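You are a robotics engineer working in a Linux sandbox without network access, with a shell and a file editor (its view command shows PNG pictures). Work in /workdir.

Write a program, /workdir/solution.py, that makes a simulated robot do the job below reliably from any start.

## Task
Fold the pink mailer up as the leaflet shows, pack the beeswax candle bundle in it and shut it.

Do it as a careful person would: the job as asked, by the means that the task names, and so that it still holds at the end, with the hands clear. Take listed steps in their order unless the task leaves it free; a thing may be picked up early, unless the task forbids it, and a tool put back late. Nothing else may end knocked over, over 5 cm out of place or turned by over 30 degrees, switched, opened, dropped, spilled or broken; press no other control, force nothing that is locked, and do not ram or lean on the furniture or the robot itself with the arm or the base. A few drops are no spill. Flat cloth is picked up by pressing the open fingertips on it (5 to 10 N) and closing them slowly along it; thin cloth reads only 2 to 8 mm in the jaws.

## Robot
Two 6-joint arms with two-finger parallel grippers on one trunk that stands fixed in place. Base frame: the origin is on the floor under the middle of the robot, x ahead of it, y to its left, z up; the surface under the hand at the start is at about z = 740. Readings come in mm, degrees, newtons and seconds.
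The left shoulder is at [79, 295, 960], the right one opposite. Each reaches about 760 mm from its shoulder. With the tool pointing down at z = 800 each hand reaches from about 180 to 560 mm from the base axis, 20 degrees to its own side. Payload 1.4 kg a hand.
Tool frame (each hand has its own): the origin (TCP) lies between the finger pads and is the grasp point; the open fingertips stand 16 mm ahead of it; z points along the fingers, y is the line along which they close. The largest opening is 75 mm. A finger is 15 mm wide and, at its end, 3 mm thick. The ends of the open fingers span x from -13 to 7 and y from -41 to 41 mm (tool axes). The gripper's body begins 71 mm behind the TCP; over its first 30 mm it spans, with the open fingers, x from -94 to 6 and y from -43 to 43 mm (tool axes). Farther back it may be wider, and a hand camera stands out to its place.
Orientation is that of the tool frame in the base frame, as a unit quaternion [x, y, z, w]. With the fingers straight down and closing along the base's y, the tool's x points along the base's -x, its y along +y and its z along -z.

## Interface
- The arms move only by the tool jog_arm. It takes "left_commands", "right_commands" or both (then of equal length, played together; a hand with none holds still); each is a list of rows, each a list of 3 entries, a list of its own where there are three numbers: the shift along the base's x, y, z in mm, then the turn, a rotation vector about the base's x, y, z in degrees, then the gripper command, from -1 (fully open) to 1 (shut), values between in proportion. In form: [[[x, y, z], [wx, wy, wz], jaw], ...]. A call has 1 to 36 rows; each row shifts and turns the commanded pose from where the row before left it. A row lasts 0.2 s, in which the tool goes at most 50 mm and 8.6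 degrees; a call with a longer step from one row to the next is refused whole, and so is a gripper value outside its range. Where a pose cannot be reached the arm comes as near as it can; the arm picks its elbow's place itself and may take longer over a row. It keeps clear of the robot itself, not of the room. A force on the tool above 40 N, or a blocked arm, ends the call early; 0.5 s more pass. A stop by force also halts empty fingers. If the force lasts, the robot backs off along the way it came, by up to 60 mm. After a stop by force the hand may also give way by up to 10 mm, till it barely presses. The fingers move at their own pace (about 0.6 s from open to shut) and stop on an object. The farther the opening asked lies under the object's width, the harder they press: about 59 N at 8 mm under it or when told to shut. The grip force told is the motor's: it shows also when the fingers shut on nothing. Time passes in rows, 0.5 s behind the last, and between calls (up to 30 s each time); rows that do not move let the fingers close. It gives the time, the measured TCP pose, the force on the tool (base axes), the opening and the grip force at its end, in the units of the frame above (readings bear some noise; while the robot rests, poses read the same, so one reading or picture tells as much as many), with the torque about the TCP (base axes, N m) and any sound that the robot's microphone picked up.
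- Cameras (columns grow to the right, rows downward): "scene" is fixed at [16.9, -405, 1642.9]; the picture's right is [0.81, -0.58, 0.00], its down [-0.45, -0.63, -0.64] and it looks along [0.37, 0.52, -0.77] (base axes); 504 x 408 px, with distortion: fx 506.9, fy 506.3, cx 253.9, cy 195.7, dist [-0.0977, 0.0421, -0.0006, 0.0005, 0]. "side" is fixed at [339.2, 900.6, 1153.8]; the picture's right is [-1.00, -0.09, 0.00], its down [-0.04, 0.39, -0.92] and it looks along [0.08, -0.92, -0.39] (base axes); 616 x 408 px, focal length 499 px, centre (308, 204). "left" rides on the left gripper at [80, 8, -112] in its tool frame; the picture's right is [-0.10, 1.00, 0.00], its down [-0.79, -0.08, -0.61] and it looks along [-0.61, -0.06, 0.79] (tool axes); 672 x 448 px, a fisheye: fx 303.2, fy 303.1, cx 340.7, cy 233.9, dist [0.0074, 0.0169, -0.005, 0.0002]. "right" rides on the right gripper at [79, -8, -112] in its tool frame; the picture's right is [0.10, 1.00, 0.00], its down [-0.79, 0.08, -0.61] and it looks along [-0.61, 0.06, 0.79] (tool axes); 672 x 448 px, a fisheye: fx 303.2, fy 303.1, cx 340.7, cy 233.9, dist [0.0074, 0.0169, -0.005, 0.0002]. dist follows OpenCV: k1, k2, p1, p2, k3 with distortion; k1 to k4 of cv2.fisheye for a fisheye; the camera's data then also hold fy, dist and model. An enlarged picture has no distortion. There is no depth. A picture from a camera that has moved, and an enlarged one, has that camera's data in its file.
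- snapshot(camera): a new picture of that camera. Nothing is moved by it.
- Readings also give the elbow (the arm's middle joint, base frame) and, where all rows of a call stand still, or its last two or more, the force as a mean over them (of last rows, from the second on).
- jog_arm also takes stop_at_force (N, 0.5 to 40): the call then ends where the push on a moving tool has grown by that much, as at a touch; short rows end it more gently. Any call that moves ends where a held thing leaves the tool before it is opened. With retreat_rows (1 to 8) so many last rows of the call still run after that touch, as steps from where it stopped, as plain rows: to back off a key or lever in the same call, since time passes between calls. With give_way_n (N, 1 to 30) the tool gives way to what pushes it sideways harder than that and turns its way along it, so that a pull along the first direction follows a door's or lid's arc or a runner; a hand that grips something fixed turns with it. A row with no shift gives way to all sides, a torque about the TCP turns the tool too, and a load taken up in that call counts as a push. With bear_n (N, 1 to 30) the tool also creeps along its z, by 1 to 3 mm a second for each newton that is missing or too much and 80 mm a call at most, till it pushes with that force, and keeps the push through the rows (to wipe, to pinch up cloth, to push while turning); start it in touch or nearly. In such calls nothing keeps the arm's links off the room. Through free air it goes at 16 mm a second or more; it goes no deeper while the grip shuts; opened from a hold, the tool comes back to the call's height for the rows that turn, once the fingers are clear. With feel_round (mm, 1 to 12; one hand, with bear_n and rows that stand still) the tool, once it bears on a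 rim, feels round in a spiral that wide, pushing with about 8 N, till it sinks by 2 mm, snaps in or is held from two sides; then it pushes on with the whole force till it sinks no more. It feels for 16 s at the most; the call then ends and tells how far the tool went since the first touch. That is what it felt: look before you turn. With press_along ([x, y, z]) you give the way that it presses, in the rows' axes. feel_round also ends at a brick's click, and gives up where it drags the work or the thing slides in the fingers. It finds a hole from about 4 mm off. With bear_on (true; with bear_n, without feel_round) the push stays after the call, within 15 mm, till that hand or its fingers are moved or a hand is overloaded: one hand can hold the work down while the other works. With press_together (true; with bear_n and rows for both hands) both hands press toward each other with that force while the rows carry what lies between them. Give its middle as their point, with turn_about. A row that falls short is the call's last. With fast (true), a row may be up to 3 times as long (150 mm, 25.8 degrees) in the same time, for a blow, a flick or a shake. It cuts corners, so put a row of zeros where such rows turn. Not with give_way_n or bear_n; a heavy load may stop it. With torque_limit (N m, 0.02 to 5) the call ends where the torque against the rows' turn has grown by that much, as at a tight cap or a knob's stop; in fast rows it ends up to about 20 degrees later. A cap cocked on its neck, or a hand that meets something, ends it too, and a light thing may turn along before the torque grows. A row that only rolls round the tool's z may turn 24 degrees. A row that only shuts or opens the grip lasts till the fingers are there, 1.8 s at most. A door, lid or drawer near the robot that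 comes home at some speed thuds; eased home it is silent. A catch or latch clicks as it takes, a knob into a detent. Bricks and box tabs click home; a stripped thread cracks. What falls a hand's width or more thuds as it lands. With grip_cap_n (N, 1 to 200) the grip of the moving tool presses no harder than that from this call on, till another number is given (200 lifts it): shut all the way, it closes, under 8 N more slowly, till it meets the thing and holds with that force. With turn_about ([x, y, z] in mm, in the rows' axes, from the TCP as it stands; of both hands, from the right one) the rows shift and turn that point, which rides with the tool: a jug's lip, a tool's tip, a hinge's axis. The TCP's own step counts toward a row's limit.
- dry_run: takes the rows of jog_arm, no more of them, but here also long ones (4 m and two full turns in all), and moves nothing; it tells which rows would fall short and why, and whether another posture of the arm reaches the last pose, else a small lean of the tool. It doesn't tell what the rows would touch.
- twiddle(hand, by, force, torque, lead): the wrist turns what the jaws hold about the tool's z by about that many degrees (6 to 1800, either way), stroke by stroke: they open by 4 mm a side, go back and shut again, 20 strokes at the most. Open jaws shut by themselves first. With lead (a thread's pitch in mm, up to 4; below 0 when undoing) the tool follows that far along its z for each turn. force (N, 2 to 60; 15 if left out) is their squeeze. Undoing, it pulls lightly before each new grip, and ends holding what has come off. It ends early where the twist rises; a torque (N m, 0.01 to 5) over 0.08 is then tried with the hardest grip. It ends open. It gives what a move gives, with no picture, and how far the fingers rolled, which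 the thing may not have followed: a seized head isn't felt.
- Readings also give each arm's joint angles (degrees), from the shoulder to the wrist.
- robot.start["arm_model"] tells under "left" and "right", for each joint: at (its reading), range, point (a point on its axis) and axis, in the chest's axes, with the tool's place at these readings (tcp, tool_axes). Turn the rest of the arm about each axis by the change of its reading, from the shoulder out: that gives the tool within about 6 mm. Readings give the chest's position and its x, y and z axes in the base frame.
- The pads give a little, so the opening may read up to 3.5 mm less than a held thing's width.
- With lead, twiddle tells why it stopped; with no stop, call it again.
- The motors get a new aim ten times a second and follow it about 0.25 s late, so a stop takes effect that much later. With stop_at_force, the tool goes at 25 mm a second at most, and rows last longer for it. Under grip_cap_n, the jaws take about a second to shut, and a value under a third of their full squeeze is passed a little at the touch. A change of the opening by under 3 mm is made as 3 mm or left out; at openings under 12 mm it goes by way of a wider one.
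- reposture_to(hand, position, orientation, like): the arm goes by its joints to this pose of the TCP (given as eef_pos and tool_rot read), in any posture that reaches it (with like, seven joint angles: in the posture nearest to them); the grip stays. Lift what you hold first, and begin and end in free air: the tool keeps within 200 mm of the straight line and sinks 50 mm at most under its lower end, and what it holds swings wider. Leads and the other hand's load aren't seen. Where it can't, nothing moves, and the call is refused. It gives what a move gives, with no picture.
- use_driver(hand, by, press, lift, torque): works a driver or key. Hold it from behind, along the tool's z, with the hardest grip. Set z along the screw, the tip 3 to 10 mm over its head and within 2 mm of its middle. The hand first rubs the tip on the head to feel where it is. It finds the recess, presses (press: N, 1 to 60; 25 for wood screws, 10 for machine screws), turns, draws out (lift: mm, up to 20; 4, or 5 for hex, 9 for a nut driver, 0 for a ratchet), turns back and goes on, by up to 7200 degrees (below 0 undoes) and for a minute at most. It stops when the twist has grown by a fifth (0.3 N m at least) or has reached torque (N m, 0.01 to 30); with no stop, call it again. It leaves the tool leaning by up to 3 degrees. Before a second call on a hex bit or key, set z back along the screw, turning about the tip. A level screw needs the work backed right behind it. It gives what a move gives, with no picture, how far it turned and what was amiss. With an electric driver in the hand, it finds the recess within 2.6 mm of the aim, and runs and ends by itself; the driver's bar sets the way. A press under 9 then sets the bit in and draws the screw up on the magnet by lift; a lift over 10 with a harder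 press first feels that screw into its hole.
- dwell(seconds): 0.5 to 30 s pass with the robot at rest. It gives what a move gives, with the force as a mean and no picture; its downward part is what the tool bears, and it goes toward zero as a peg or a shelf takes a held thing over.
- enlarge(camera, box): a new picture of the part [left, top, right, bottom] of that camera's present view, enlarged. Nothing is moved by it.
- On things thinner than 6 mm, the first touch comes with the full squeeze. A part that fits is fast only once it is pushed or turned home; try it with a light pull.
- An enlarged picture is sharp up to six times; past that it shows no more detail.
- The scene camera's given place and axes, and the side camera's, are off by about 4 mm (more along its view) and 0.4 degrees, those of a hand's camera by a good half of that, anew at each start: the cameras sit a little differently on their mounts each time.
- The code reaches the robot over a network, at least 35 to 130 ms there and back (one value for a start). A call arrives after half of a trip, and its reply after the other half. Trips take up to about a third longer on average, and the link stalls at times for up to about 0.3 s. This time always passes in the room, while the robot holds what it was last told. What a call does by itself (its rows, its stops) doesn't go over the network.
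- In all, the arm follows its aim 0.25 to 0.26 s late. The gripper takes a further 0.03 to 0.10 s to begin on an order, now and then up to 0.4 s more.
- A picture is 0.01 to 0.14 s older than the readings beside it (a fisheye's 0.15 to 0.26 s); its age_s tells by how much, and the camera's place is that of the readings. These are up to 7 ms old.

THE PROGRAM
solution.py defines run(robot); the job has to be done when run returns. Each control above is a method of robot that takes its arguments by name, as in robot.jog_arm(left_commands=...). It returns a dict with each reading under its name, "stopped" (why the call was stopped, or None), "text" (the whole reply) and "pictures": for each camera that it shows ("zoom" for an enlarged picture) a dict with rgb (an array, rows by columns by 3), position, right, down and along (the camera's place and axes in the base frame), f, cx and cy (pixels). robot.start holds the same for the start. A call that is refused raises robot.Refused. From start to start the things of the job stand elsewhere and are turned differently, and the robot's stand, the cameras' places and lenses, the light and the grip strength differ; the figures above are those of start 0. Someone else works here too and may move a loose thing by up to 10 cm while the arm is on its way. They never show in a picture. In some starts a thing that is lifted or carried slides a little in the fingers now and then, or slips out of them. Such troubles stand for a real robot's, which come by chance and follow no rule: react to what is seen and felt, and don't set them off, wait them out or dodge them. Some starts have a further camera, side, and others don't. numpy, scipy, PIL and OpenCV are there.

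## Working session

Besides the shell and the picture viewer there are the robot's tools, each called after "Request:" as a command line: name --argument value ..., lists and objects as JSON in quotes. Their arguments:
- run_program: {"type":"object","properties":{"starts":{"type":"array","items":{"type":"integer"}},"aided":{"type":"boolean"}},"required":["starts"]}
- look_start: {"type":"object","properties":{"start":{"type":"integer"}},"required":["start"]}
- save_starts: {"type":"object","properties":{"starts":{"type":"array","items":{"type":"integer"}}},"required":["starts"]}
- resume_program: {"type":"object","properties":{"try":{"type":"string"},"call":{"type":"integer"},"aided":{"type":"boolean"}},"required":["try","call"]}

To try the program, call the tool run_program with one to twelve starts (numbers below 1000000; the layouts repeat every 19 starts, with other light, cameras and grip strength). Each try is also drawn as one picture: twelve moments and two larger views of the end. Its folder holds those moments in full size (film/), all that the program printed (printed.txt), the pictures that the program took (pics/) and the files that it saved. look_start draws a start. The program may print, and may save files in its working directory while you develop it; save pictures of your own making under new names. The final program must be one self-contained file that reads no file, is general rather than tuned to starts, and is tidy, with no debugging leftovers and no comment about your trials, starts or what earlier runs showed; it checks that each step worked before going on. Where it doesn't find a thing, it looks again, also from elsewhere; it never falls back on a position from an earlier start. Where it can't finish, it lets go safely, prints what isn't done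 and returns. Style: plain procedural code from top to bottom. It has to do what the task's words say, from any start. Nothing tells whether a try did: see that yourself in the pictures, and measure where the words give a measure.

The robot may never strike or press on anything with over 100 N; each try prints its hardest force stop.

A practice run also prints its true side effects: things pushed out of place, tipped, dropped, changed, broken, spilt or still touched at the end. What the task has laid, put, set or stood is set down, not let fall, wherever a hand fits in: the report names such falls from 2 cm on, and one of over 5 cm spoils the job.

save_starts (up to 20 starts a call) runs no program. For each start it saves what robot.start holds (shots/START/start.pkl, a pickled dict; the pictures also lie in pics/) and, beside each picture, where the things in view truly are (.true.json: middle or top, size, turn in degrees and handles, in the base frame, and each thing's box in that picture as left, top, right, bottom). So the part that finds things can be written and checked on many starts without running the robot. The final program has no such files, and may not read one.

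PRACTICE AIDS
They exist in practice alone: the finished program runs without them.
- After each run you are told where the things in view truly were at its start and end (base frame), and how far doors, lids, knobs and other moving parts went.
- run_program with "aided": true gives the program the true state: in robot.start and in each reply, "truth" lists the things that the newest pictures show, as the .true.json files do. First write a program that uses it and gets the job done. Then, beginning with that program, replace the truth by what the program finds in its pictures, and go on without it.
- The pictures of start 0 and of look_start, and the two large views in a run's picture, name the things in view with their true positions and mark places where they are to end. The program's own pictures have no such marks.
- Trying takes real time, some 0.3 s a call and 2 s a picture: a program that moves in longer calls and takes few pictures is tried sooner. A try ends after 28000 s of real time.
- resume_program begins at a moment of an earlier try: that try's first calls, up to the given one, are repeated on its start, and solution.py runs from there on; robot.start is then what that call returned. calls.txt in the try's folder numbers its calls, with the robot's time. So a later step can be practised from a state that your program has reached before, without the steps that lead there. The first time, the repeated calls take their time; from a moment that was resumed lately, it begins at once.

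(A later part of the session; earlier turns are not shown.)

Request:
resume_program --try "054_start6" --call 127 --aided true

```text
start 6: the program ran to its end; ended at 288 s after 37 calls; force stops 0; side effects: mailer front is still touched; mailer flap is still touched; picture: runs/055_start6/film.png
truly, at the start (base frame, mm): pink mailer middle [323.0, 268.0, 741.0], turned -90.0 degrees; beeswax candle bundle middle [485.0, -208.0, 757.0], turned -54.0 degrees; pink mailer inside top [327.0, 268.0, 743.0], turned -90.0 degrees; pink mailer front wall middle [244.0, 267.0, 741.0], turned to 0.0 degrees (shut 90.0, open 0.0); pink mailer left front ear middle [244.0, 383.0, 741.0], turned to -0.0 degrees (shut 90.0, open 0.0); pink mailer left outer wall middle [322.0, 389.0, 741.0], turned to -0.0 degrees (shut 90.0, open 0.0); pink mailer back wall middle [403.0, 268.0, 741.0], turned to -0.0 degrees (shut 90.0, open 0.0); pink mailer right front ear middle [246.0, 151.0, 741.0], turned to -0.0 degrees (shut 90.0, open 0.0); pink mailer left wall top middle [322.0, 418.0, 741.0], turned to 0.0 degrees (shut 90.0, open 0.0); pink mailer right outer wall middle [324.0, 146.0, 741.0], turned to -0.0 degrees (shut 90.0, open 0.0); pink mailer left back ear middle [400.0, 384.0, 741.0], turned to 0.0 degrees (shut 90.0, open 0.0); pink mailer left inner wall middle [322.0, 446.0, 741.0], turned to 0.0 degrees (shut 90.0, open 0.0); pink mailer right wall top middle [324.0, 117.0, 741.0], turned to 0.0 degrees (shut 90.0, open 0.0); pink mailer right back ear middle [402.0, 152.0, 741.0], turned to 0.0 degrees (shut 90.0, open 0.0); pink mailer right inner wall middle [324.0, 89.0, 741.0], turned to 0.0 degrees (shut 90.0, open 0.0); pink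 mailer lid middle [481.0, 269.0, 741.0], turned to -0.0 degrees (shut 90.0, open 0.0)
truly, at the end (base frame, mm): pink mailer middle [292.0, 51.0, 741.0], turned 2.0 degrees; beeswax candle bundle middle [398.0, -467.0, 757.0], turned 63.0 degrees; pink mailer inside top [292.0, 55.0, 743.0], turned 2.0 degrees; pink mailer tuck flap middle [294.0, -15.0, 869.0], turned to -33.4 degrees (shut 90.0, open 0.0); pink mailer front wall middle [294.0, -4.0, 767.0], turned to 87.6 degrees (shut 90.0, open 0.0); pink mailer lid middle [292.0, 31.0, 814.0], turned to 6.5 degrees (shut 90.0, open 0.0); pink mailer right front ear middle [409.0, -6.0, 765.0], turned to -12.9 degrees (shut 90.0, open 0.0); pink mailer right lid wing middle [389.0, 24.0, 804.0], turned to 49.1 degrees (shut 90.0, open 0.0); pink mailer back wall middle [291.0, 87.0, 760.0], turned to 132.5 degrees (shut 90.0, open 0.0); pink mailer right outer wall middle [413.0, 55.0, 741.0], turned to -0.0 degrees (shut 90.0, open 0.0); pink mailer left front ear middle [179.0, -13.0, 765.0], turned to -12.9 degrees (shut 90.0, open 0.0); pink mailer right back ear middle [406.0, 92.0, 759.0], turned to 0.2 degrees (shut 90.0, open 0.0); pink mailer right wall top middle [442.0, 56.0, 741.0], turned to 0.0 degrees (shut 90.0, open 0.0); pink mailer left lid wing middle [190.0, 26.0, 814.0], turned to 1.4 degrees (shut 90.0, open 0.0); pink mailer left outer wall middle [170.0, 47.0, 741.0], turned to -0.9 degrees (shut 90.0, open 0.0); pink mailer right inner wall middle [470.0, 56.0, 742.0], turned to 0.0 degrees (shut 90.0, open 0.0)
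truly, parts that move: pink mailer front wall turns from 90 (shut) to 0 (open) degrees: 0 at the start, 0 to 148.2 on the way, 87.6 at the end; pink mailer left front ear turns from 90 (shut) to 0 (open) degrees: -0 at the start, -27.8 to 1.2 on the way, -12.9 at the end; pink mailer left outer wall turns from 90 (shut) to 0 (open) degrees: -0 at the start, -1.9 to -0 on the way, -0.9 at the end; pink mailer back wall turns from 90 (shut) to 0 (open) degrees: -0 at the start, -0.1 to 132.5 on the way, 132.5 at the end; pink mailer right front ear turns from 90 (shut) to 0 (open) degrees: -0 at the start, -27.8 to 0.3 on the way, -12.9 at the end; pink mailer left wall top turns from 90 (shut) to 0 (open) degrees: 0 at the start, 0 to 0 on the way, -0 at the end; pink mailer right outer wall turns from 90 (shut) to 0 (open) degrees: -0 at the start, -0 to 0.6 on the way, -0 at the end; pink mailer left back ear turns from 90 (shut) to 0 (open) degrees: 0 at the start, 0 to 0.8 on the way, 0.7 at the end
-2.0:w8.2,g7 -0.5:w6.3,g13 -0.5:w2.2,g11 14:w1.0,g6,a39 26:w0.0,g0,a52 38:w-0.2,g0,a63 
[241] pinched: fr=88 lfe=-13?/-6 rfe=-13? rw=49 tu=29 | box [6 0 2] -1
hold e[ 3.7 -6.8 -4 ] r[-1.9 -0.7 -0.4] F[-0 -1 22] w0.0 g46
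e[0.8 2.3 1.2] r[ 0.1 -0  0.1] F[ 0 3 -2] w2.6 g14
[266] lid: fr=88 lfe=-13?/-6 ba=40/-0 rfe=-13 li=4/-0 rw=49 tu=46/30 | box [ 5 -1  1] -1
hold e[ 2.7 -2.6 -2.3] r[-1.3 -0.2 -1.1] F[-1 -5 12] w0.0 g46
[283] back: fr=88 lfe=-13/-6 ba=65/38 rfe=-13 li=5 rw=49 tu=25/48 | box [ 2 -4  3] 0 tilt 1
15 e[ 1.5 -0.9 2.4] r[-0.5 -0.5 -0.1] F[-3 4 -1] w2.4 g13 e[ 2.4 -2.5 -2.6] r[-1.2 -0.2 -1.1] F[-1 -5 12] w0.0 g46
[285] back: fr=88 lfe=-13/-6 ba=96/38 rfe=-13 li=7/3 rw=49 tu=3/48 | box [ 1 -4  2] 0
15 e[ 0.8 -3  0.7] r[-0.7 -0.4 -0.1] F[-4 6 -1] w2.6 g14 e[ 2.1 -2.4 -2.8] r[-1.1 -0.1 -1.1] F[-1 -4 13] w0.0 g46
[286] back: fr=88 lfe=-13/-6 ba=127/38 rfe=-13 li=6/3 rw=49 tu=-28/48 | box [ 1 -4  1] 0
15 e[ 0.9 -5.7 -0.8] r[-1.3 -0.3 -0 ] F[-4 7 -0] w2.6 g14 e[ 2.8 -2.8 -2.6] r[-1.1 -0.2 -1.2] F[-1 -5 12] w0.0 g46
  !! 287.5 ['left hand out of reach, approached as far as the arm can: row 2 (row 2: the arm would meet the other arm; short by 22.0 mm and 2.0 degrees)']
TROUBLE a move was stopped: out of reach
[288] end: fr=88 lfe=-13/-6 ba=132/38 rfe=-13 li=6/3 rw=49 tu=-33/48 | box [ 1 -4  1] 0
```

```bash
cd /workdir; wc -l src/*.py dev/*.py; cat mk.sh; cat dev/s1.py
```

```text
   184 src/a_model.py
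   227 src/b_arm.py
   256 src/c_vision.py
   264 src/d_steps.py
    20 dev/an1.py
    38 dev/an2.py
    17 dev/an3.py
    12 dev/an4.py
    17 dev/an5.py
    18 dev/an6.py
    12 dev/an7.py
    12 dev/an8.py
    22 dev/e1.py
    17 dev/e10.py
    16 dev/e11.py
    15 dev/e12.py
    32 dev/e13.py
    29 dev/e2.py
    16 dev/e3.py
    26 dev/e4.py
    26 dev/e5.py
    20 dev/e6.py
    22 dev/e7.py
    26 dev/e8.py
    21 dev/e9.py
    26 dev/e9b.py
    37 dev/exp_cal.py
    79 dev/harness.py
    42 dev/kin.py
     5 dev/lib.py
   154 dev/lib1.py
    93 dev/mock.py
    38 dev/s1.py
    15 dev/s2.py
    23 dev/s3.py
    16 dev/top.py
    57 dev/vis0.py
    15 dev/vt2.py
    11 dev/vt3.py
    26 dev/vtest.py
  2002 total
#!/bin/bash
# mk.sh file [checkpoint.pkl] : builds dev solution.py from src/*.py + harness + dev/file
cd /workdir; (cat src/[a-y]_*.py dev/harness.py; echo "RESUME='$( [ -n "$2" ] && base64 -w0 $2)'"; cat dev/$1) > solution.py
[ -n "$2" ] && python3 -c "import pickle;print('resume at call',pickle.load(open('$2','rb'))[:2])"
[ -z "$NOMOCK" ] && python3 dev/mock.py ${ST:-6}
def first():
    S['layout']=layout();move({h:[parked(h)] for h in ARM},rest=2)
    expect('place',(350,120,0),0);assert see(take_picture('scene'))
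    S['A']=(max(300,EDGE.get(S['layout'],0)+80),60,0)
def bundle():
    b=S['true']['bundle'];lean=take_bundle(np.array(b[:2]),b[3]);put_bundle((S['A'][0]+100,-470),65,lean);move({'right':[parked('right')]})
def cal(h,L):
    for d,roll,lean in L:
        m=np.array([1,sign(h),1]);p=box_frame()[1]+np.array(d)*m;p[0]=np.clip(p[0],330,390)
        move({h:[pose(p,turned(cross(UP,np.array([*lean,0])*m))@yawed(sign(h)*roll)@DOWN,75)]},rest=2,free=True)
        pic=take_picture(h);see_fingertips(pic);see(pic)
    print(h,value(h),doubt(h),value(h+' joints'),doubt(h+' joints'));move({h:[parked(h)]});S['cal']=h
def cal_left(): cal('left' if value('place')[1]>-20 else 'right',[((-10,30,130),-25,(-10,0)),((0,60,100),-95,(0,25)),((-20,0,110),-55,(-15,-10)),((0,80,140),5,(-10,20))])
def cal_other(): cal(other(S['cal']),[((20,80,130),-35,(-10,0)),((20,110,100),-95,(0,25)),((30,60,110),-65,(-15,-10)),((30,130,140),-5,(-10,20))])
def handle():
    for k in range(4):
        c=choose_handle(S['A'])
        if c: break
        d=np.array([300,80,TABLE])-from_box((0,-54,0)) if value('place')[2]>-72 else np.array([375,60,TABLE])-from_box((85,167,0))
        d*=min(1,75/np.linalg.norm(d));h=drag_blank(d);expect('place',value('place')+[*d[:2]*.9,0],[10,10,4]);look(h);move({h:[parked(h)]})
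    h,flap,rise=c;ignore(flap['name']);S['c']=c
    pinch_up(h,flap,rise)
def carrying():
    h,flap,rise=S['c'];ignore(flap['name']);raise_flap(h,flap,rise,30)
    stand_up(h,flap);show('stood')
    carry(h,S['A']);bent(flap['name'],48,6);look(h);move({h:[parked(h)]})
def tuck():
    ignore('tuck');raise_flap('left',flap_at('tuck',0,0),38,12)
def front():
    move({'left':[parked('left')]})
    ignore('front');h='left';flap=flap_at('front',25,0);raise_flap(h,flap,50,30)
def front2():
    ignore('front');h='left';flap=flap_at('front',25,0)
    r=stand_up(h,flap);show('stood')
    over_fold(h,flap,r,150);bent('front',82,6,6);expect('left front ear',-6,4);expect('right front ear',-6,4);look(h)
def lid():
    ignore('tuck');fold_back()
def run(robot): stages(robot,first,cal_left,bundle,handle,carrying,cal_other,tuck,front,front2,lid)
```

```bash
cd /workdir; cat src/d_steps.py
```

```text
# ---------------------------------------------------------------- small deeds

def bent(name, degrees, spread, shaken=3):
    """A flap has been worked on, which may also have shifted the mailer."""
    for flap in list(PANELS)[1:]:
        expect(flap, angle(flap), 1.5)
    expect(name, degrees, spread)
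    expect("place", value("place"), np.array([1, 1, 0.4]) * shaken)


def hover(hand, aim):
    """Takes the hand to a pose over the mailer and looks, till the mailer is found to lie still."""
    for _ in range(3):
        move({hand: [aim()]}, rest=2, free=True)
        if look(hand) < 12:
            return
    raise Trouble("the mailer does not stay in place")


def hold(hand, side, point, roll, lean, press=20, gap=0):
    """Presses the fingers on the card or the table, so that the other hand can work on the mailer."""
    aside = np.array(point) + 0.6 * np.array(lean)
    hover(hand, lambda: at(side, (*aside, 100), roll, lean, gap))
    move({hand: [at(side, (*aside, 25), roll, lean, gap)]}, step=20)
    move({hand: [at(side, (*point, 7), roll, lean, gap)]}, step=7, free=True)
    move({hand: [at(side, (*point, 2), roll, lean, gap, push=(0, 0, -press))]}, step=3)
    print('hold', err(hand))


def stroke(hand, path, press):
    """The poses that take pressed fingers along a path on the table, flat side first, or None out of reach."""
    ways = np.gradient(path, axis=0)
    ways /= np.linalg.norm(ways, axis=1)[:, None]
    rear = np.degrees(np.arctan2(*-ways.mean(0)[1::-1]))
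    for heading in rear + np.array([0, 30, -30, 60, -60, 90, -90, 120, -120]):
        goals = [standing(hand, point, heading, press * (0.55 * way - UP)) for point, way in zip(path, ways)]
        above = [pose(goal["tip"] + 60 * UP, goal["tool"]) for goal in (goals[0], goals[-1])]
        if within_reach(hand, above + goals):
            return goals
    return None


def slide(hand, goals):
    """Sets the fingers down at the first of these poses, takes them through the others and lifts them."""
    tip, tool, push = goals[0]["tip"], goals[0]["tool"], goals[0]["push"]
    move({hand: [pose(tip + 60 * UP, tool, 0), pose(tip + 25 * UP, tool)]})
    move({hand: [pose(tip + 6 * UP, tool)]}, step=7, free=True)
    move({hand: [pose(tip, tool, push=push * [0, 0, 1, 0, 0, 0])]}, step=3)
    print('z', end=' ')
    for k in range(1, len(goals), 2):
        print((measured(hand)[0][2] - TABLE).round(1), end=' ')
        move({hand: goals[k:k + 2]}, step=10)
    print((measured(hand)[0][2] - TABLE).round(1), err(hand))
    move({hand: [raised(hand, 1), raised(hand, 60)]})


def drag_blank(shift):
    """Draws the flat blank over the table, pressing on its middle line."""
    spots = from_box([(0, v, 2) for v in (0, 30, 80, 130, 170)])
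    for part in (1, 0.6, 0.3):
        for spot in spots[np.argsort(abs(spots[:, 0] + shift[0] / 2 - 350))]:
            hand = "left" if spot[1] + part * shift[1] / 2 > 0 else "right"
            goals = stroke(hand, np.linspace(spot, spot + part * shift, 5), 12)
            if goals:
                slide(hand, goals)
                return hand
    raise Trouble("the blank lies out of reach")


def let_go(hand):
    """Takes the push off, draws the fingers back along their length and parks the hand."""
    now = aimed(hand)
    clear = pose(now["tip"] + 15 * UP, now["tool"])
    drawn = pose(clear["tip"] + 50 * UP - 60 * now["tool"][:, 2], now["tool"])
    move({hand: [raised(hand, 1), clear, drawn, parked(hand)]})


def pinch_pose(flap, tilt, gap, z, press=0, share=1.0, inset=4):
    out = flap["out"]
    return at(1, (*(flap["crease"] - inset * out), z), flap["roll"], -tilt * out, gap, -out, (0, 0, -press), share)


def pinch_up(hand, flap, rise):
    """Raises a flap some way: one finger stands on the card behind the crease, the other takes the edge up."""
    wide, tilt = flap["length"] + 20, -2.0
    hover(hand, lambda: pinch_pose(flap, 0, wide, 70, inset=13))
    start = max(angle(flap["name"]), 0)
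    span = flap["length"] * cos(start) - start / 15
    move({hand: [pinch_pose(flap, tilt, wide, 25, inset=13)]})
    move({hand: [pinch_pose(flap, tilt, wide, 7, inset=13)]}, step=7, free=True)
    move({hand: [pinch_pose(flap, tilt, wide, 3, inset=13), pinch_pose(flap, tilt, wide, 1, 10, 0.5, 13)]}, step=3)
    move({hand: [pinch_pose(flap, tilt, span + 13, 1, 10, 0.5, 13), pinch_pose(flap, tilt, span + 13, 1, PRESS, 0.7, 13)]})
    for inset in (10.5, 7.3, 4.1):
        move({hand: [dict(pinch_pose(flap, tilt, span + inset, 1, PRESS, 0.7, inset), gap=span + inset - 3.5)]})
        print(f"{tilt}:w{opening(hand)-span:.1f},g{S['reading'][hand+'_finger_force']:.0f}", end=' ')
        if S["reading"][hand + "_finger_force"] < 10:
            tilt += 1.5
    for tilt in np.arange(14, rise + 1, 12):
        move({hand: [dict(pinch_pose(flap, tilt, span + 3, 1, PRESS), gap=span + 0.5)]}, swivel=3.1, rest=0)
        print(f"{tilt}:w{opening(hand)-span:.1f},g{S['reading'][hand+'_finger_force']:.0f},a{tru(flap['name']):.0f}", end=' ')
    print()
    move({hand: [pinch_pose(flap, tilt, wide - 5, 1, 8), pinch_pose(flap, tilt - 5, wide, 1, 3)]}, rest=2)
    move({hand: [pinch_pose(flap, tilt - 5, wide, 4), pinch_pose(flap, tilt / 2, wide, 70)]}, rest=2)
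    bent(flap["name"], start + 18, 8)
    look(hand);show('pinched')


def raise_flap(hand, flap, rise, least):
    for _ in range(6):
        if angle(flap["name"]) < least:
            pinch_up(hand, flap, rise)
    if angle(flap["name"]) < least:
        raise Trouble(f"the {flap['name']} does not come up")


def sweep(side, crease, out, radius, angles, roll, lean, force):
    """Poses of the shut fingertips on an arc round a crease that lies on the table."""
    crease, out = np.array([*crease, CARD / 2]), np.array([*out, 0.0])
    return [at(side, crease + radius * (cos(a) * out + sin(a) * UP), roll, lean,
               push=force * (cos(a) * UP - sin(a) * out)) for a in angles]




def over_bundle(centre, heading, lean, height, gap=None):
    """The right hand's pose across a bundle whose one end points along the heading."""
    return pose((*centre, TABLE + height), yawed(heading) @ turned([0, lean, 0]) @ DOWN, gap)


def take_bundle(centre, yaw):
    """Grips the bundle across its middle and lifts it; gives the hand's lean along it."""
    outward = np.degrees(np.arctan2(centre[1] + 300, centre[0] - 60))
    heading = outward / 2 + wrap(2 * (yaw - outward / 2)) / 2
    lean = np.clip((340 - centre[0]) / 3, 0, 30) * cos(heading)
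    lean -= np.clip((np.hypot(centre[0] - 60, centre[1] + 300) - 430) / 3, 0, 30) * cos(heading - outward)
    move({"right": [over_bundle(centre, heading, lean, 100, 75), over_bundle(centre, heading, lean, 55)]}, free=True)
    move({"right": [over_bundle(centre, heading, lean, 6)]}, step=12)
    move({"right": [over_bundle(centre, heading, lean, 6, 0)]}, rest=6, grip_cap_n=15)
    print('bundle grip', opening("right"))
    move({"right": [over_bundle(centre, heading, lean, 110)]}, step=20)
    return lean


def put_bundle(centre, heading, lean, floor=0):
    move({"right": [over_bundle(centre, heading, lean, 110), over_bundle(centre, heading, lean, floor + 25)]}, step=20)
    move({"right": [over_bundle(centre, heading, lean, floor + 5)]}, step=7)
    move({"right": [over_bundle(centre, heading, lean, floor + 5, 66)]}, rest=3, grip_cap_n=200)
    move({"right": [over_bundle(centre, heading, lean, 90)]}, step=20)


def flap_at(name, along, roll):
    """The place on a flap of the flat blank where a hand works, and the hand's roll there."""
    panel = PANELS[name]
    out = cross(UP, panel["axis"])[:2]
    crease = panel["crease"][:2] + along * abs(panel["axis"][:2])
    return dict(name=name, crease=crease, out=out, length=((panel["outline"] - crease) @ out).max(), roll=roll)


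def on_flap(flap, radius, degrees, gap=None, press=0):
    """Fingers in line with a flap that stands at that angle, their tips at that distance from its crease."""
    point = (*(flap["crease"] + radius * cos(degrees) * flap["out"]), CARD + radius * sin(degrees))
    return at(1, point, flap["roll"], (90 - degrees) * flap["out"], gap, push=(0, 0, -press))


def stand_up(hand, flap):
    """Shuts upright fingers on a raised flap and rises with it; gives the tips' distance from the crease."""
    length, start = flap["length"], angle(flap["name"])
    depth = min(length * sin(start) - 3.5, 24)

    def grip(degrees, gap, spare, z=0):
        point = flap["crease"] + (length * cos(degrees) + spare - gap / 2) * flap["out"]
        return at(1, (*point, CARD / 2 + length * sin(degrees) - depth + z), flap["roll"], gap=gap)

    hover(hand, lambda: grip(start, 66, 12, 65))
    move({hand: [grip(start, 66, 12, 25)]})
    move({hand: [grip(start, 66, 12)]}, step=6, free=True)
    widest = depth * cos(start) / sin(start) + 4
    way = [grip(start, gap, (gap - widest) / 5) for gap in np.linspace(66, widest, 5)[1:]]
    for gap in np.arange(widest - 4, 13, -4):
        way.append(dict(grip(np.degrees(np.arctan2(depth, gap - 3)), gap, 0, 1), gap=gap - 3))
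    move({hand: way + [on_flap(flap, length - depth, 90, 0)]}, step=5, rest=3)
    print(err(hand))
    if opening(hand) < 0.8:
        raise Trouble(f"the fingers missed the {flap['name']}")
    return length - depth


def carry_poses(grip, goal):
    """The poses that take a grip on the mailer along as the mailer goes to a new place (x, y, yaw)."""
    turn = wrap(goal[2] - value("place")[2])
    end = np.array([*goal[:2], TABLE]) + yawed(turn) @ (grip["tip"] - box_frame()[1])
    return [pose(grip["tip"] + part * (end - grip["tip"]), yawed(part * turn) @ grip["tool"]) for part in np.linspace(0, 1, 7)]


def choose_handle(station):
    """A hand and a place on a flap that serve to raise that flap and to carry the blank by it."""
    if value("place")[2] > -72:
        flaps = [flap_at("front", along, 0) for along in (25, -25, 50, -50, 72)]
    else:
        flaps = [flap_at("right wing", 167, 90), flap_at("right back ear", 76, 90)]
    for rise in (50, 44, 38):
        for flap in flaps:
            goals = [pinch_pose(flap, 0, 70, 70, inset=13), pinch_pose(flap, -2, 66, 1, PRESS, 0.7, 13),
                     pinch_pose(flap, rise, 50, 1, PRESS), pinch_pose(flap, rise / 2, 75, 60),
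                     pinch_pose(flap, 0, 75, 65), *carry_poses(on_flap(flap, 30, 90), station)]
            for hand in ARM:
                if within_reach(hand, goals):
                    return hand, flap, rise
    return None


def carry(hand, goal):
    """Slides the mailer to a new place (x, y, yaw) by the flap in the hand, and lets go."""
    move({hand: carry_poses(raised(hand, 2), goal)}, step=15, swivel=5)
    show('carried');print(err(hand))
    move({hand: [raised(hand, -2, 50)]}, rest=2)
    move({hand: [raised(hand, 65)]}, step=15)
    expect("place", goal, [10, 10, 3])


def over_fold(hand, flap, radius, peak):
    """Bends the flap in the hand on to that angle, so that it stays nearly upright, and lets go."""
    move({hand: [on_flap(flap, radius, a, None, (a - 80) / 14) for a in np.linspace(90, peak, 9)]}, swivel=4, rest=2)
    S["robot"].dwell(seconds=8)
    show('overfolded');print(err(hand))
    move({hand: [on_flap(flap, radius, a) for a in np.linspace(peak, 105, 7)]}, swivel=5, rest=0)
    move({hand: [on_flap(flap, radius, 100, 50)]}, rest=2)
    move({hand: [raised(hand, 65)]}, step=15, rest=2)


def on_tuck(radius, degrees, lean=0, force=0, gap=None):
    """The left hand's grip on the tuck where the back wall and lid stand at that angle."""
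    way, finger = np.array([0, cos(degrees), sin(degrees)]), np.array([0, -sin(lean), cos(lean)])
    return at(1, (10, 54, CARD) + 155 * way + radius * finger, 0, (0, -lean), gap, push=force * cross((1, 0, 0), way))


def fold_back():
    """Swings the lid over by its tuck; the other hand holds the base down, then keeps it from sliding."""
    flap = flap_at("tuck", 10, 0)
    raise_flap("left", flap, 44, 26)
    hold("right", 1, (25, 28), 0, (0, -25))
    radius = stand_up("left", flap)
    move({"left": [on_tuck(radius, a, 0, min(a / 6, 2)) for a in range(0, 85, 6)]}, step=18, rest=0)
    move({"left": [on_tuck(radius, a) for a in range(78, 40, -6)]}, step=18);show('lid')
    let_go("right")
    expect("back", 38, 5)
    expect("lid", 3, 3)
    expect("tuck", 48, 5)
    hold("right", 1, (15, -58), 0, (0, -58), 8)
    lean = max(a for a in range(0, 35, 5) if a == 0 or within_reach("left", [on_tuck(radius, 154, a, 3)]))
    over = [on_tuck(radius, a, lean * np.clip(a / 50 - 1, 0, 1), min(a / 30 - 1, 3)) for a in range(46, 155, 6)]
    for k in range(0, 19, 5):
        move({"left": over[k:k + 5]}, step=18)
        show('back');print(lean, err('left'), err('right'))
    S["robot"].dwell(seconds=8)
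    move({"left": [on_tuck(radius, a, lean * (a - 88) / 66) for a in range(148, 87, -6)]}, step=18, rest=0)
    move({"left": [on_tuck(radius, 88, gap=70)]}, rest=2)
    move({"left": [raised("left", 50)]}, rest=2)
    let_go("right")
    bent("back", 82, 8, 6)
    expect("tuck", 0, 12)
    for name in ("right wing", "left back ear", "right back ear"):
        expect(name, angle(name) - 8, 6)
    look("left")
```

```bash
cd /workdir; cat src/a_model.py src/b_arm.py
```

```text
import cv2
import numpy as np
from scipy.spatial.transform import Rotation

TABLE = 740.0
CARD = 2.6
PRESS = 21.0
JOINTS = [0, 1, 3, 4, 5, 6]
STIFFNESS = np.array([80, 80, 80, 11.5, 10, 10])
TIP = np.array([0, 0, 16.0])
UP = np.array([0, 0, 1.0])
DOWN = np.diag([-1.0, 1, -1])
HAND_CORNERS = np.array([(x, y * k, z) for k in (-1, 1) for x, y, z in (
    (0, 38, 0), (-94, 50, -65), (6, 50, -65), (-94, 43, -100), (104, 22, -120), (104, 22, -155), (-73, 29, -150),
    (-73, 29, -215), (-15, 29, -215))])

S = {}
ARM = {}
BELIEF = {}


class Trouble(Exception):
    """A step that could not be done."""


# ---------------------------------------------------------------- rotations

def cross(a, b):
    return np.array([a[1] * b[2] - a[2] * b[1], a[2] * b[0] - a[0] * b[2], a[0] * b[1] - a[1] * b[0]])


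def about(axis, radians):
    x, y, z = axis
    k = np.array([[0, -z, y], [z, 0, -x], [-y, x, 0]])
    return np.eye(3) + np.sin(radians) * k + (1 - np.cos(radians)) * k @ k


def yawed(degrees):
    return about(UP, np.radians(degrees))


def turned(vector):
    return Rotation.from_rotvec(np.radians(vector)).as_matrix()


def turn_of(matrix):
    return np.degrees(Rotation.from_matrix(matrix).as_rotvec())


def angle_about(axis, a, b):
    return np.arctan2(axis @ cross(a, b), a @ b - (a @ axis) * (b @ axis))


def wrap(degrees):
    return (degrees + 180) % 360 - 180


def cos(degrees):
    return np.cos(np.radians(degrees))


def sin(degrees):
    return np.sin(np.radians(degrees))


# ---------------------------------------------------------------- the mailer

def both_halves(half):
    return half + [(-u, v) for u, v in half[::-1]]


def rim_of(outline):
    """Points along an outline, about 5 mm apart, and the way along it at each."""
    points, ways = [], []
    for a, b in zip(outline, np.roll(outline, -1, 0)):
        length = np.linalg.norm(b - a)
        count = int(length / 5.5)
        points += [a + (b - a) * (k + 0.5) / count for k in range(count)]
        ways += [(b - a) / length] * count
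    return np.c_[points, np.full(len(points), CARD / 2)], np.c_[ways, np.zeros(len(ways))]


def build_panels():
    """Each panel's parent, crease (a point and the way out from it) and outline in the flat blank."""
    ear = [(92.4, 57.4), (139.3, 57.4), (143.2, 61.4), (143.2, 87.3), (118.3, 101.6), (92.4, 103.6)]
    inner = [(153.7, 51.7), (203.7, 48.7), (203.7, 41), (206.7, 37), (206.7, 20), (203.7, 17)]
    wing = [(84.6, 108.7), (91.5, 109.7), (97.5, 113), (105.5, 119.5), (113.5, 129.6), (120.5, 141),
            (127.2, 153), (127.2, 189.7), (84.6, 204.3)]
    table = {
        "base": (None, (0, 0), (0, 1), both_halves([(95.7, -54), (95.7, 54)])),
        "front": ("base", (0, -54), (0, -1),
                  both_halves([(4, -95.2), (9.5, -100), (11, -105.4), (93.6, -105.4), (93.6, -54)])),
        "back": ("base", (0, 54), (0, 1), both_halves([(93.6, 54), (93.6, 104.9)])),
        "lid": ("back", (0, 104.9), (0, 1), both_halves([(85.7, 104.9), (85.7, 209.7)])),
        "tuck": ("lid", (0, 209.7), (0, 1),
                 both_halves([(80.4, 209.7), (80.4, 234), (78.6, 242.5), (74, 249.7), (66.8, 254.3), (58.4, 256)]))}
    for side, k in (("left", -1), ("right", 1)):
        for name, parent, crease, outline in (
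                ("front ear", "front", 92.4, [(u, -v) for u, v in ear]),
                ("back ear", "back", 92.4, ear),
                ("wing", "lid", 84.6, wing),
                ("outer", "base", 95.7, [(95.7, -55.9), (146.7, -55.9), (146.7, 55.9), (95.7, 55.9)]),
                ("top", side + " outer", 146.7, [(146.7, -51.7), (153.7, -51.7), (153.7, 51.7), (146.7, 51.7)]),
                ("inner", side + " top", 153.7, inner + [(u, -v) for u, v in inner[::-1]])):
            table[side + " " + name] = (parent, (k * crease, 0), (k, 0), [(k * u, v) for u, v in outline])
    panels = {}
    for name, (parent, crease, out, outline) in table.items():
        outline = np.array(outline, float)
        if cv2.contourArea(outline.astype("f4"), oriented=True) < 0:
            outline = outline[::-1]
        filled = cv2.fillPoly(np.zeros((1100, 1100), "u1"), [((outline + 275) * 32).astype("i4")], 1, shift=4)
        panels[name] = dict(parent=parent, crease=np.array([*crease, CARD / 2]), axis=cross((*out, 0), UP),
                            outline=outline, rim=rim_of(outline), filled=filled)
    return panels


PANELS = build_panels()


def hinges_of(name):
    """The panels whose creases carry this panel, its own among them."""
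    return [] if name == "base" else hinges_of(PANELS[name]["parent"]) + [name]


def panel_places():
    """For each panel the turn and shift that carry it from the flat blank to where it is in the base frame."""
    places = {"base": box_frame()}
    for name, panel in PANELS.items():
        if panel["parent"]:
            turn, shift = places[panel["parent"]]
            fold = about(panel["axis"], np.radians(angle(name)))
            places[name] = (turn @ fold, shift + turn @ (panel["crease"] - fold @ panel["crease"]))
    return places


# ---------------------------------------------------------------- what is believed

def start_belief():
    """One vector with a covariance holds the mailer's place and folds and the errors of cameras and arms."""
    spreads = {"place": [300, 300, 100], **{name: [0.5] for name in PANELS if name != "base"}}
    for camera in ("scene", "side"):
        spreads[camera] = [3, 3, 6, 0.4, 0.4, 0.4]
    for hand in ("left", "right"):
        spreads.update({hand: [1.5, 1.5, 2.5, 0.25, 0.25, 0.25], hand + " joints": [1, 1.5, 2, 2.5, 2.5, 2.5],
                        hand + " shift": [6, 2, 2]})
    ends = np.cumsum([len(spread) for spread in spreads.values()])
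    BELIEF.update(slot={name: slice(end - len(spread), end) for (name, spread), end in zip(spreads.items(), ends)},
                  mean=np.zeros(ends[-1]), cov=np.diag(np.concatenate(list(spreads.values())) ** 2.0))


def value(name):
    return BELIEF["mean"][BELIEF["slot"][name]]


def doubt(name):
    return np.sqrt(np.diag(BELIEF["cov"])[BELIEF["slot"][name]])


def expect(name, mean, spread):
    """Something has changed: it is now about there, within that spread."""
    slot = BELIEF["slot"][name]
    BELIEF["mean"][slot] = mean
    BELIEF["cov"][slot, slot] += np.diag(np.ones(slot.stop - slot.start) * np.square(spread))


def angle(name):
    return value(name)[0]


def box_frame():
    x, y, yaw = value("place")
    return yawed(yaw), np.array([x, y, TABLE])


def from_box(point):
    axes, centre = box_frame()
    return centre + np.asarray(point, float) @ axes.T


def to_box(point):
    axes, centre = box_frame()
    return (point - centre) @ axes


# ---------------------------------------------------------------- the arms

def read_pose(reading, hand):
    return np.array(reading[hand + "_eef_pos"]), Rotation.from_quat(reading[hand + "_tool_rot"]).as_matrix()


def read_joints(reading, hand):
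    return np.radians(reading[hand + "_joint angles"])[JOINTS]


def read_chain(start, hand):
    model = start["arm_model"][hand]
    chest, origin = np.array(start["chest axes"]).T, np.array(start["chest position"])
    axes = np.array(model["axis"])[JOINTS] @ chest.T
    axes /= np.linalg.norm(axes, axis=1)[:, None]
    points = np.array(model["point"])[JOINTS] @ chest.T + origin
    return dict(at=np.radians(model["at"])[JOINTS], range=np.radians(model["range"])[JOINTS], points=points,
                axes=axes, wrist=points[5] + axes[5] * ((points[4] - points[5]) @ axes[5]),
                tcp=chest @ np.array(model["tcp"]) + origin,
                tool=Rotation.from_matrix(chest @ np.array(model["tool_axes"]).T).as_matrix())


def forward(chain, q):
    """The TCP, the tool's axes, the Jacobian and a point on each joint's axis."""
    turn, shift, points, axes = np.eye(3), np.zeros(3), [], []
    for point, axis, angle in zip(chain["points"], chain["axes"], q - chain["at"]):
        points.append(turn @ point + shift)
        axes.append(turn @ axis)
        step = about(axis, angle)
        turn, shift = turn @ step, shift + turn @ (point - step @ point)
    tcp, points, axes = turn @ chain["tcp"] + shift, np.array(points), np.array(axes)
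    return tcp, turn @ chain["tool"], np.vstack([np.cross(axes, tcp - points).T, axes.T]), points


def inverse(chain, tcp, tool):
    """The joint angles for a pose, elbow up, or None beyond the arm's length."""
    axes, points = chain["axes"], chain["points"]
    turn = tool @ chain["tool"].T
    wrist = tcp + turn @ (chain["wrist"] - chain["tcp"])
    swing = angle_about(axes[0], chain["wrist"] - points[0], wrist - points[0])
    undo = about(axes[0], -swing)
    turn, wrist = undo @ turn, undo @ (wrist - points[0]) + points[0]
    along = turn @ axes[5]
    sway = np.sign(axes[1] @ cross(axes[4], axes[5])) * (
        np.arcsin(np.clip(axes[1] @ along, -1, 1)) - np.arcsin(axes[1] @ axes[5]))
    swayed = about(axes[4], sway)
    pitch = angle_about(axes[1], swayed @ axes[5], along)
    pitched = about(axes[1], pitch)
    roll = angle_about(axes[5], axes[4], (pitched @ swayed).T @ turn @ axes[4])
    span = wrist - pitched @ (chain["wrist"] - points[3]) - points[1]
    upper, lower = points[2] - points[1], points[3] - points[2]
    bend = (span @ span - upper @ upper - lower @ lower) / (2 * np.linalg.norm(upper) * np.linalg.norm(lower))
    if abs(bend) > 1:
        return None
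    elbow = np.arccos(bend) - angle_about(axes[1], upper, lower)
    shoulder = angle_about(axes[1], upper + about(axes[1], elbow) @ lower, span)
    q = chain["at"] + [swing, shoulder, elbow, pitch - shoulder - elbow, sway, roll]
    middle = chain["range"].mean(1)
    return (q - middle + np.pi) % (2 * np.pi) - np.pi + middle


def start_arms():
    for hand in ("left", "right"):
        reading = S["reading"]
        ARM[hand] = dict(chain=read_chain(reading, hand), command=read_pose(reading, hand),
                         q=read_joints(reading, hand), gap=75.0, push=np.zeros(6), heading=np.zeros(6),
                         drag=np.zeros(6), sag=np.zeros(6))


def fingertips(hand, q):
    tcp, tool = forward(ARM[hand]["chain"], q + np.radians(value(hand + " joints")))[:2]
    return tcp + value(hand + " shift") + tool @ TIP, tool


def measured(hand):
    return fingertips(hand, read_joints(S["reading"], hand))


def pose(tip, tool, gap=None, push=None):
    """A pose of the point between the fingertips, with the opening and the force and torque to exert there."""
    return dict(tip=np.array(tip, float), tool=tool, gap=gap, push=np.zeros(6) if push is None else push)


def aimed(hand):
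    arm = ARM[hand]
    return pose(*fingertips(hand, arm["q"]), arm["gap"], arm["push"])


def joints_for(hand, goal, spare=1.5):
    arm = ARM[hand]
    q = inverse(arm["chain"], goal["tip"] - value(hand + " shift") - goal["tool"] @ TIP, goal["tool"])
    if q is None:
        return None
    q = q - np.radians(value(hand + " joints"))
    low, high = arm["chain"]["range"].T
    return q if np.degrees(np.minimum(q - low, high - q).min()) > spare else None


def lead_of(arm):
    """How far the joints' command has to lead to make up for friction, sag and the wanted push."""
    tcp, tool, jacobian, points = forward(arm["chain"], arm["q"])
    weight = np.zeros(6)
    for joint, place, mass in ((1, points[1:3].mean(0), 1.5), (2, points[2:4].mean(0), 1.0), (3, points[4], 0.45),
                               (4, points[5], 0.4), (5, tcp + tool @ [-44, 0, -110], 0.7)):
        weight[:joint + 1] += (jacobian[3:].T * np.cross(place - points, -0.00981 * mass * UP)).sum(1)[:joint + 1]
    friction = np.array([0.33, 0.55, 0.1, 1, 1, 0.9]) + np.array([0, 0.11, 0.175, 0.05, 0, 0]) * abs(weight)
    sag = arm["sag"] - np.array([0, 0.03, 0.04, 0.15, 0.25, 0]) * weight
    force, torque = arm["push"][:3], arm["push"][3:] + cross(tool @ TIP, arm["push"][:3])
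    return (np.radians((friction + arm["drag"]) * arm["heading"] + sag)
            + jacobian.T @ np.r_[force, torque] / 1000 / STIFFNESS)


def row_to(hand, goal):
    arm = ARM[hand]
    q = joints_for(hand, goal)
    if q is None:
        raise Trouble(f"the {hand} hand cannot reach {goal['tip'].round()}")
    arm["heading"] = np.clip(arm["heading"] + np.degrees(q - arm["q"]) * [12, 4, 5, 5, 5, 5], -1, 1)
    arm.update(q=q, push=goal["push"], gap=goal["gap"])
    tcp, tool = forward(arm["chain"], q + lead_of(arm))[:2]
    last_tcp, last_tool = arm["command"]
    shift, turn = tcp - last_tcp, turn_of(tool @ last_tool.T)
    excess = max(1, np.linalg.norm(shift) / 49, np.linalg.norm(turn) / 8.5)
    shift, turn = shift / excess, turn / excess
    arm["command"] = (last_tcp + shift, turned(turn) @ last_tool)
    return [shift.tolist(), turn.tolist(), float(np.clip(1 - goal["gap"] / 37.5, -1, 1))]


def in_steps(hand, goals, step, swivel):
    """The poses, one a row, on straight lines through the goals."""
    last, steps = aimed(hand), []
    for goal in goals:
        turn = turn_of(goal["tool"] @ last["tool"].T)
        gap = last["gap"] if goal["gap"] is None else goal["gap"]
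        count = 1 + int(max(np.linalg.norm(goal["tip"] - last["tip"]) / step, np.linalg.norm(turn) / swivel,
                            np.linalg.norm((goal["push"] - last["push"])[:3]) / 5))
        for part in np.arange(1, count + 1) / count:
            steps.append(pose(last["tip"] + part * (goal["tip"] - last["tip"]), turned(part * turn) @ last["tool"],
                              gap, last["push"] + part * (goal["push"] - last["push"])))
        last = steps[-1]
    return steps


def move(ways, step=30, swivel=7, rest=1, free=False, **options):
    """Takes the hands through their lists of poses together; in free air it learns the joints' lag."""
    steps = {hand: in_steps(hand, goals, step, swivel) for hand, goals in ways.items()}
    count = max(map(len, steps.values())) + rest
    for hand, goals in steps.items():
        for goal in goals:
            if joints_for(hand, goal) is None:
                raise Trouble(f"the {hand} hand cannot reach {goal['tip'].round()}")
    for first in range(0, count, 36):
        rows = {hand + "_commands": [row_to(hand, goals[min(k, len(goals) - 1)])
                                     for k in range(first, min(first + 36, count))]
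                for hand, goals in steps.items()}
        reading = S["reading"] = S["robot"].jog_arm(**rows, **options)
        if reading["stopped"] or "out of reach" in reading["text"]:
            for hand in ways:
                ARM[hand].update(command=read_pose(reading, hand), q=read_joints(reading, hand), push=np.zeros(6))
            raise Trouble(f"a move was stopped: {reading['stopped'] or 'out of reach'}")
    if free:
        for hand in ways:
            arm = ARM[hand]
            lag = np.clip(np.degrees(arm["q"] - read_joints(reading, hand)), -0.8, 0.8) * (abs(arm["heading"]) > 0.99)
            arm["drag"] += 0.25 * lag * arm["heading"]
            arm["sag"] += 0.15 * lag


def opening(hand):
    return S["reading"][hand + "_gripper_width"]


def raised(hand, height, gap=None):
    """The hand's pose without its push and higher by so much."""
    now = aimed(hand)
    return pose(now["tip"] + height * UP, now["tool"], gap)


def other(hand):
    return "right" if hand == "left" else "left"


def sign(hand):
    return 1 if hand == "left" else -1


def at(side, point, roll, lean=(0, 0), gap=0.0, finger=None, push=(0, 0, 0), share=1.0):
    """A pose in the mailer's axes, mirrored in u where side is -1.

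    roll is the way that the fingers' slanted edges face, lean the way that the wrist leans in degrees.
    With finger, a direction, the point and share of the push are those of the fingertip on that side.
    """
    flip, axes = np.array([side, 1, 1]), box_frame()[0]
    tilt = turned(cross(UP, np.array([*lean, 0]) * flip))
    tool = axes @ tilt @ yawed(90 + side * (roll - 90)) @ DOWN
    reach = np.zeros(3)
    if finger is not None:
        reach = tool[:, 1] * gap / 2 * np.sign(tool[:, 1] @ axes @ (np.array([*finger, 0]) * flip))
    force = axes @ (np.array(push) * flip)
    return pose(from_box(np.array(point) * flip) - reach, tool, gap, np.r_[force, cross(reach * share, force)])


def standing(hand, tip, heading, push):
    """Shut fingers on a point of the base frame; they lean as the reach asks."""
    home = np.array([60 - tip[0], sign(hand) * 300 - tip[1], 0])
    span = np.linalg.norm(home)
    slant = home / span * np.clip((span - 410) / 4, 0, 35) + [np.clip((300 - tip[0]) / 2.5, 0, 40), 0, 0]
    return pose(tip, turned(cross(UP, slant)) @ yawed(heading) @ DOWN, 0.0, np.r_[push, 0, 0, 0])


def within_reach(hand, goals):
    """Whether the joints allow all these poses and the hand's command keeps clear of the trunk's beam."""
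    for goal in goals:
        q = joints_for(hand, goal, 3)
        if q is None:
            return False
        tip, tool = fingertips(hand, q + lead_of(dict(ARM[hand], q=q, push=goal["push"], heading=0)))
        x, y, z = (tip + HAND_CORNERS @ tool.T).T
        if np.hypot(np.maximum(x - 150, 0), np.maximum(abs(z - 875) - 45, 0)).min() < 30:
            return False
    return True


def parked(hand):
    return pose((300, sign(hand) * 400, 930), yawed(sign(hand) * 10) @ DOWN)
```

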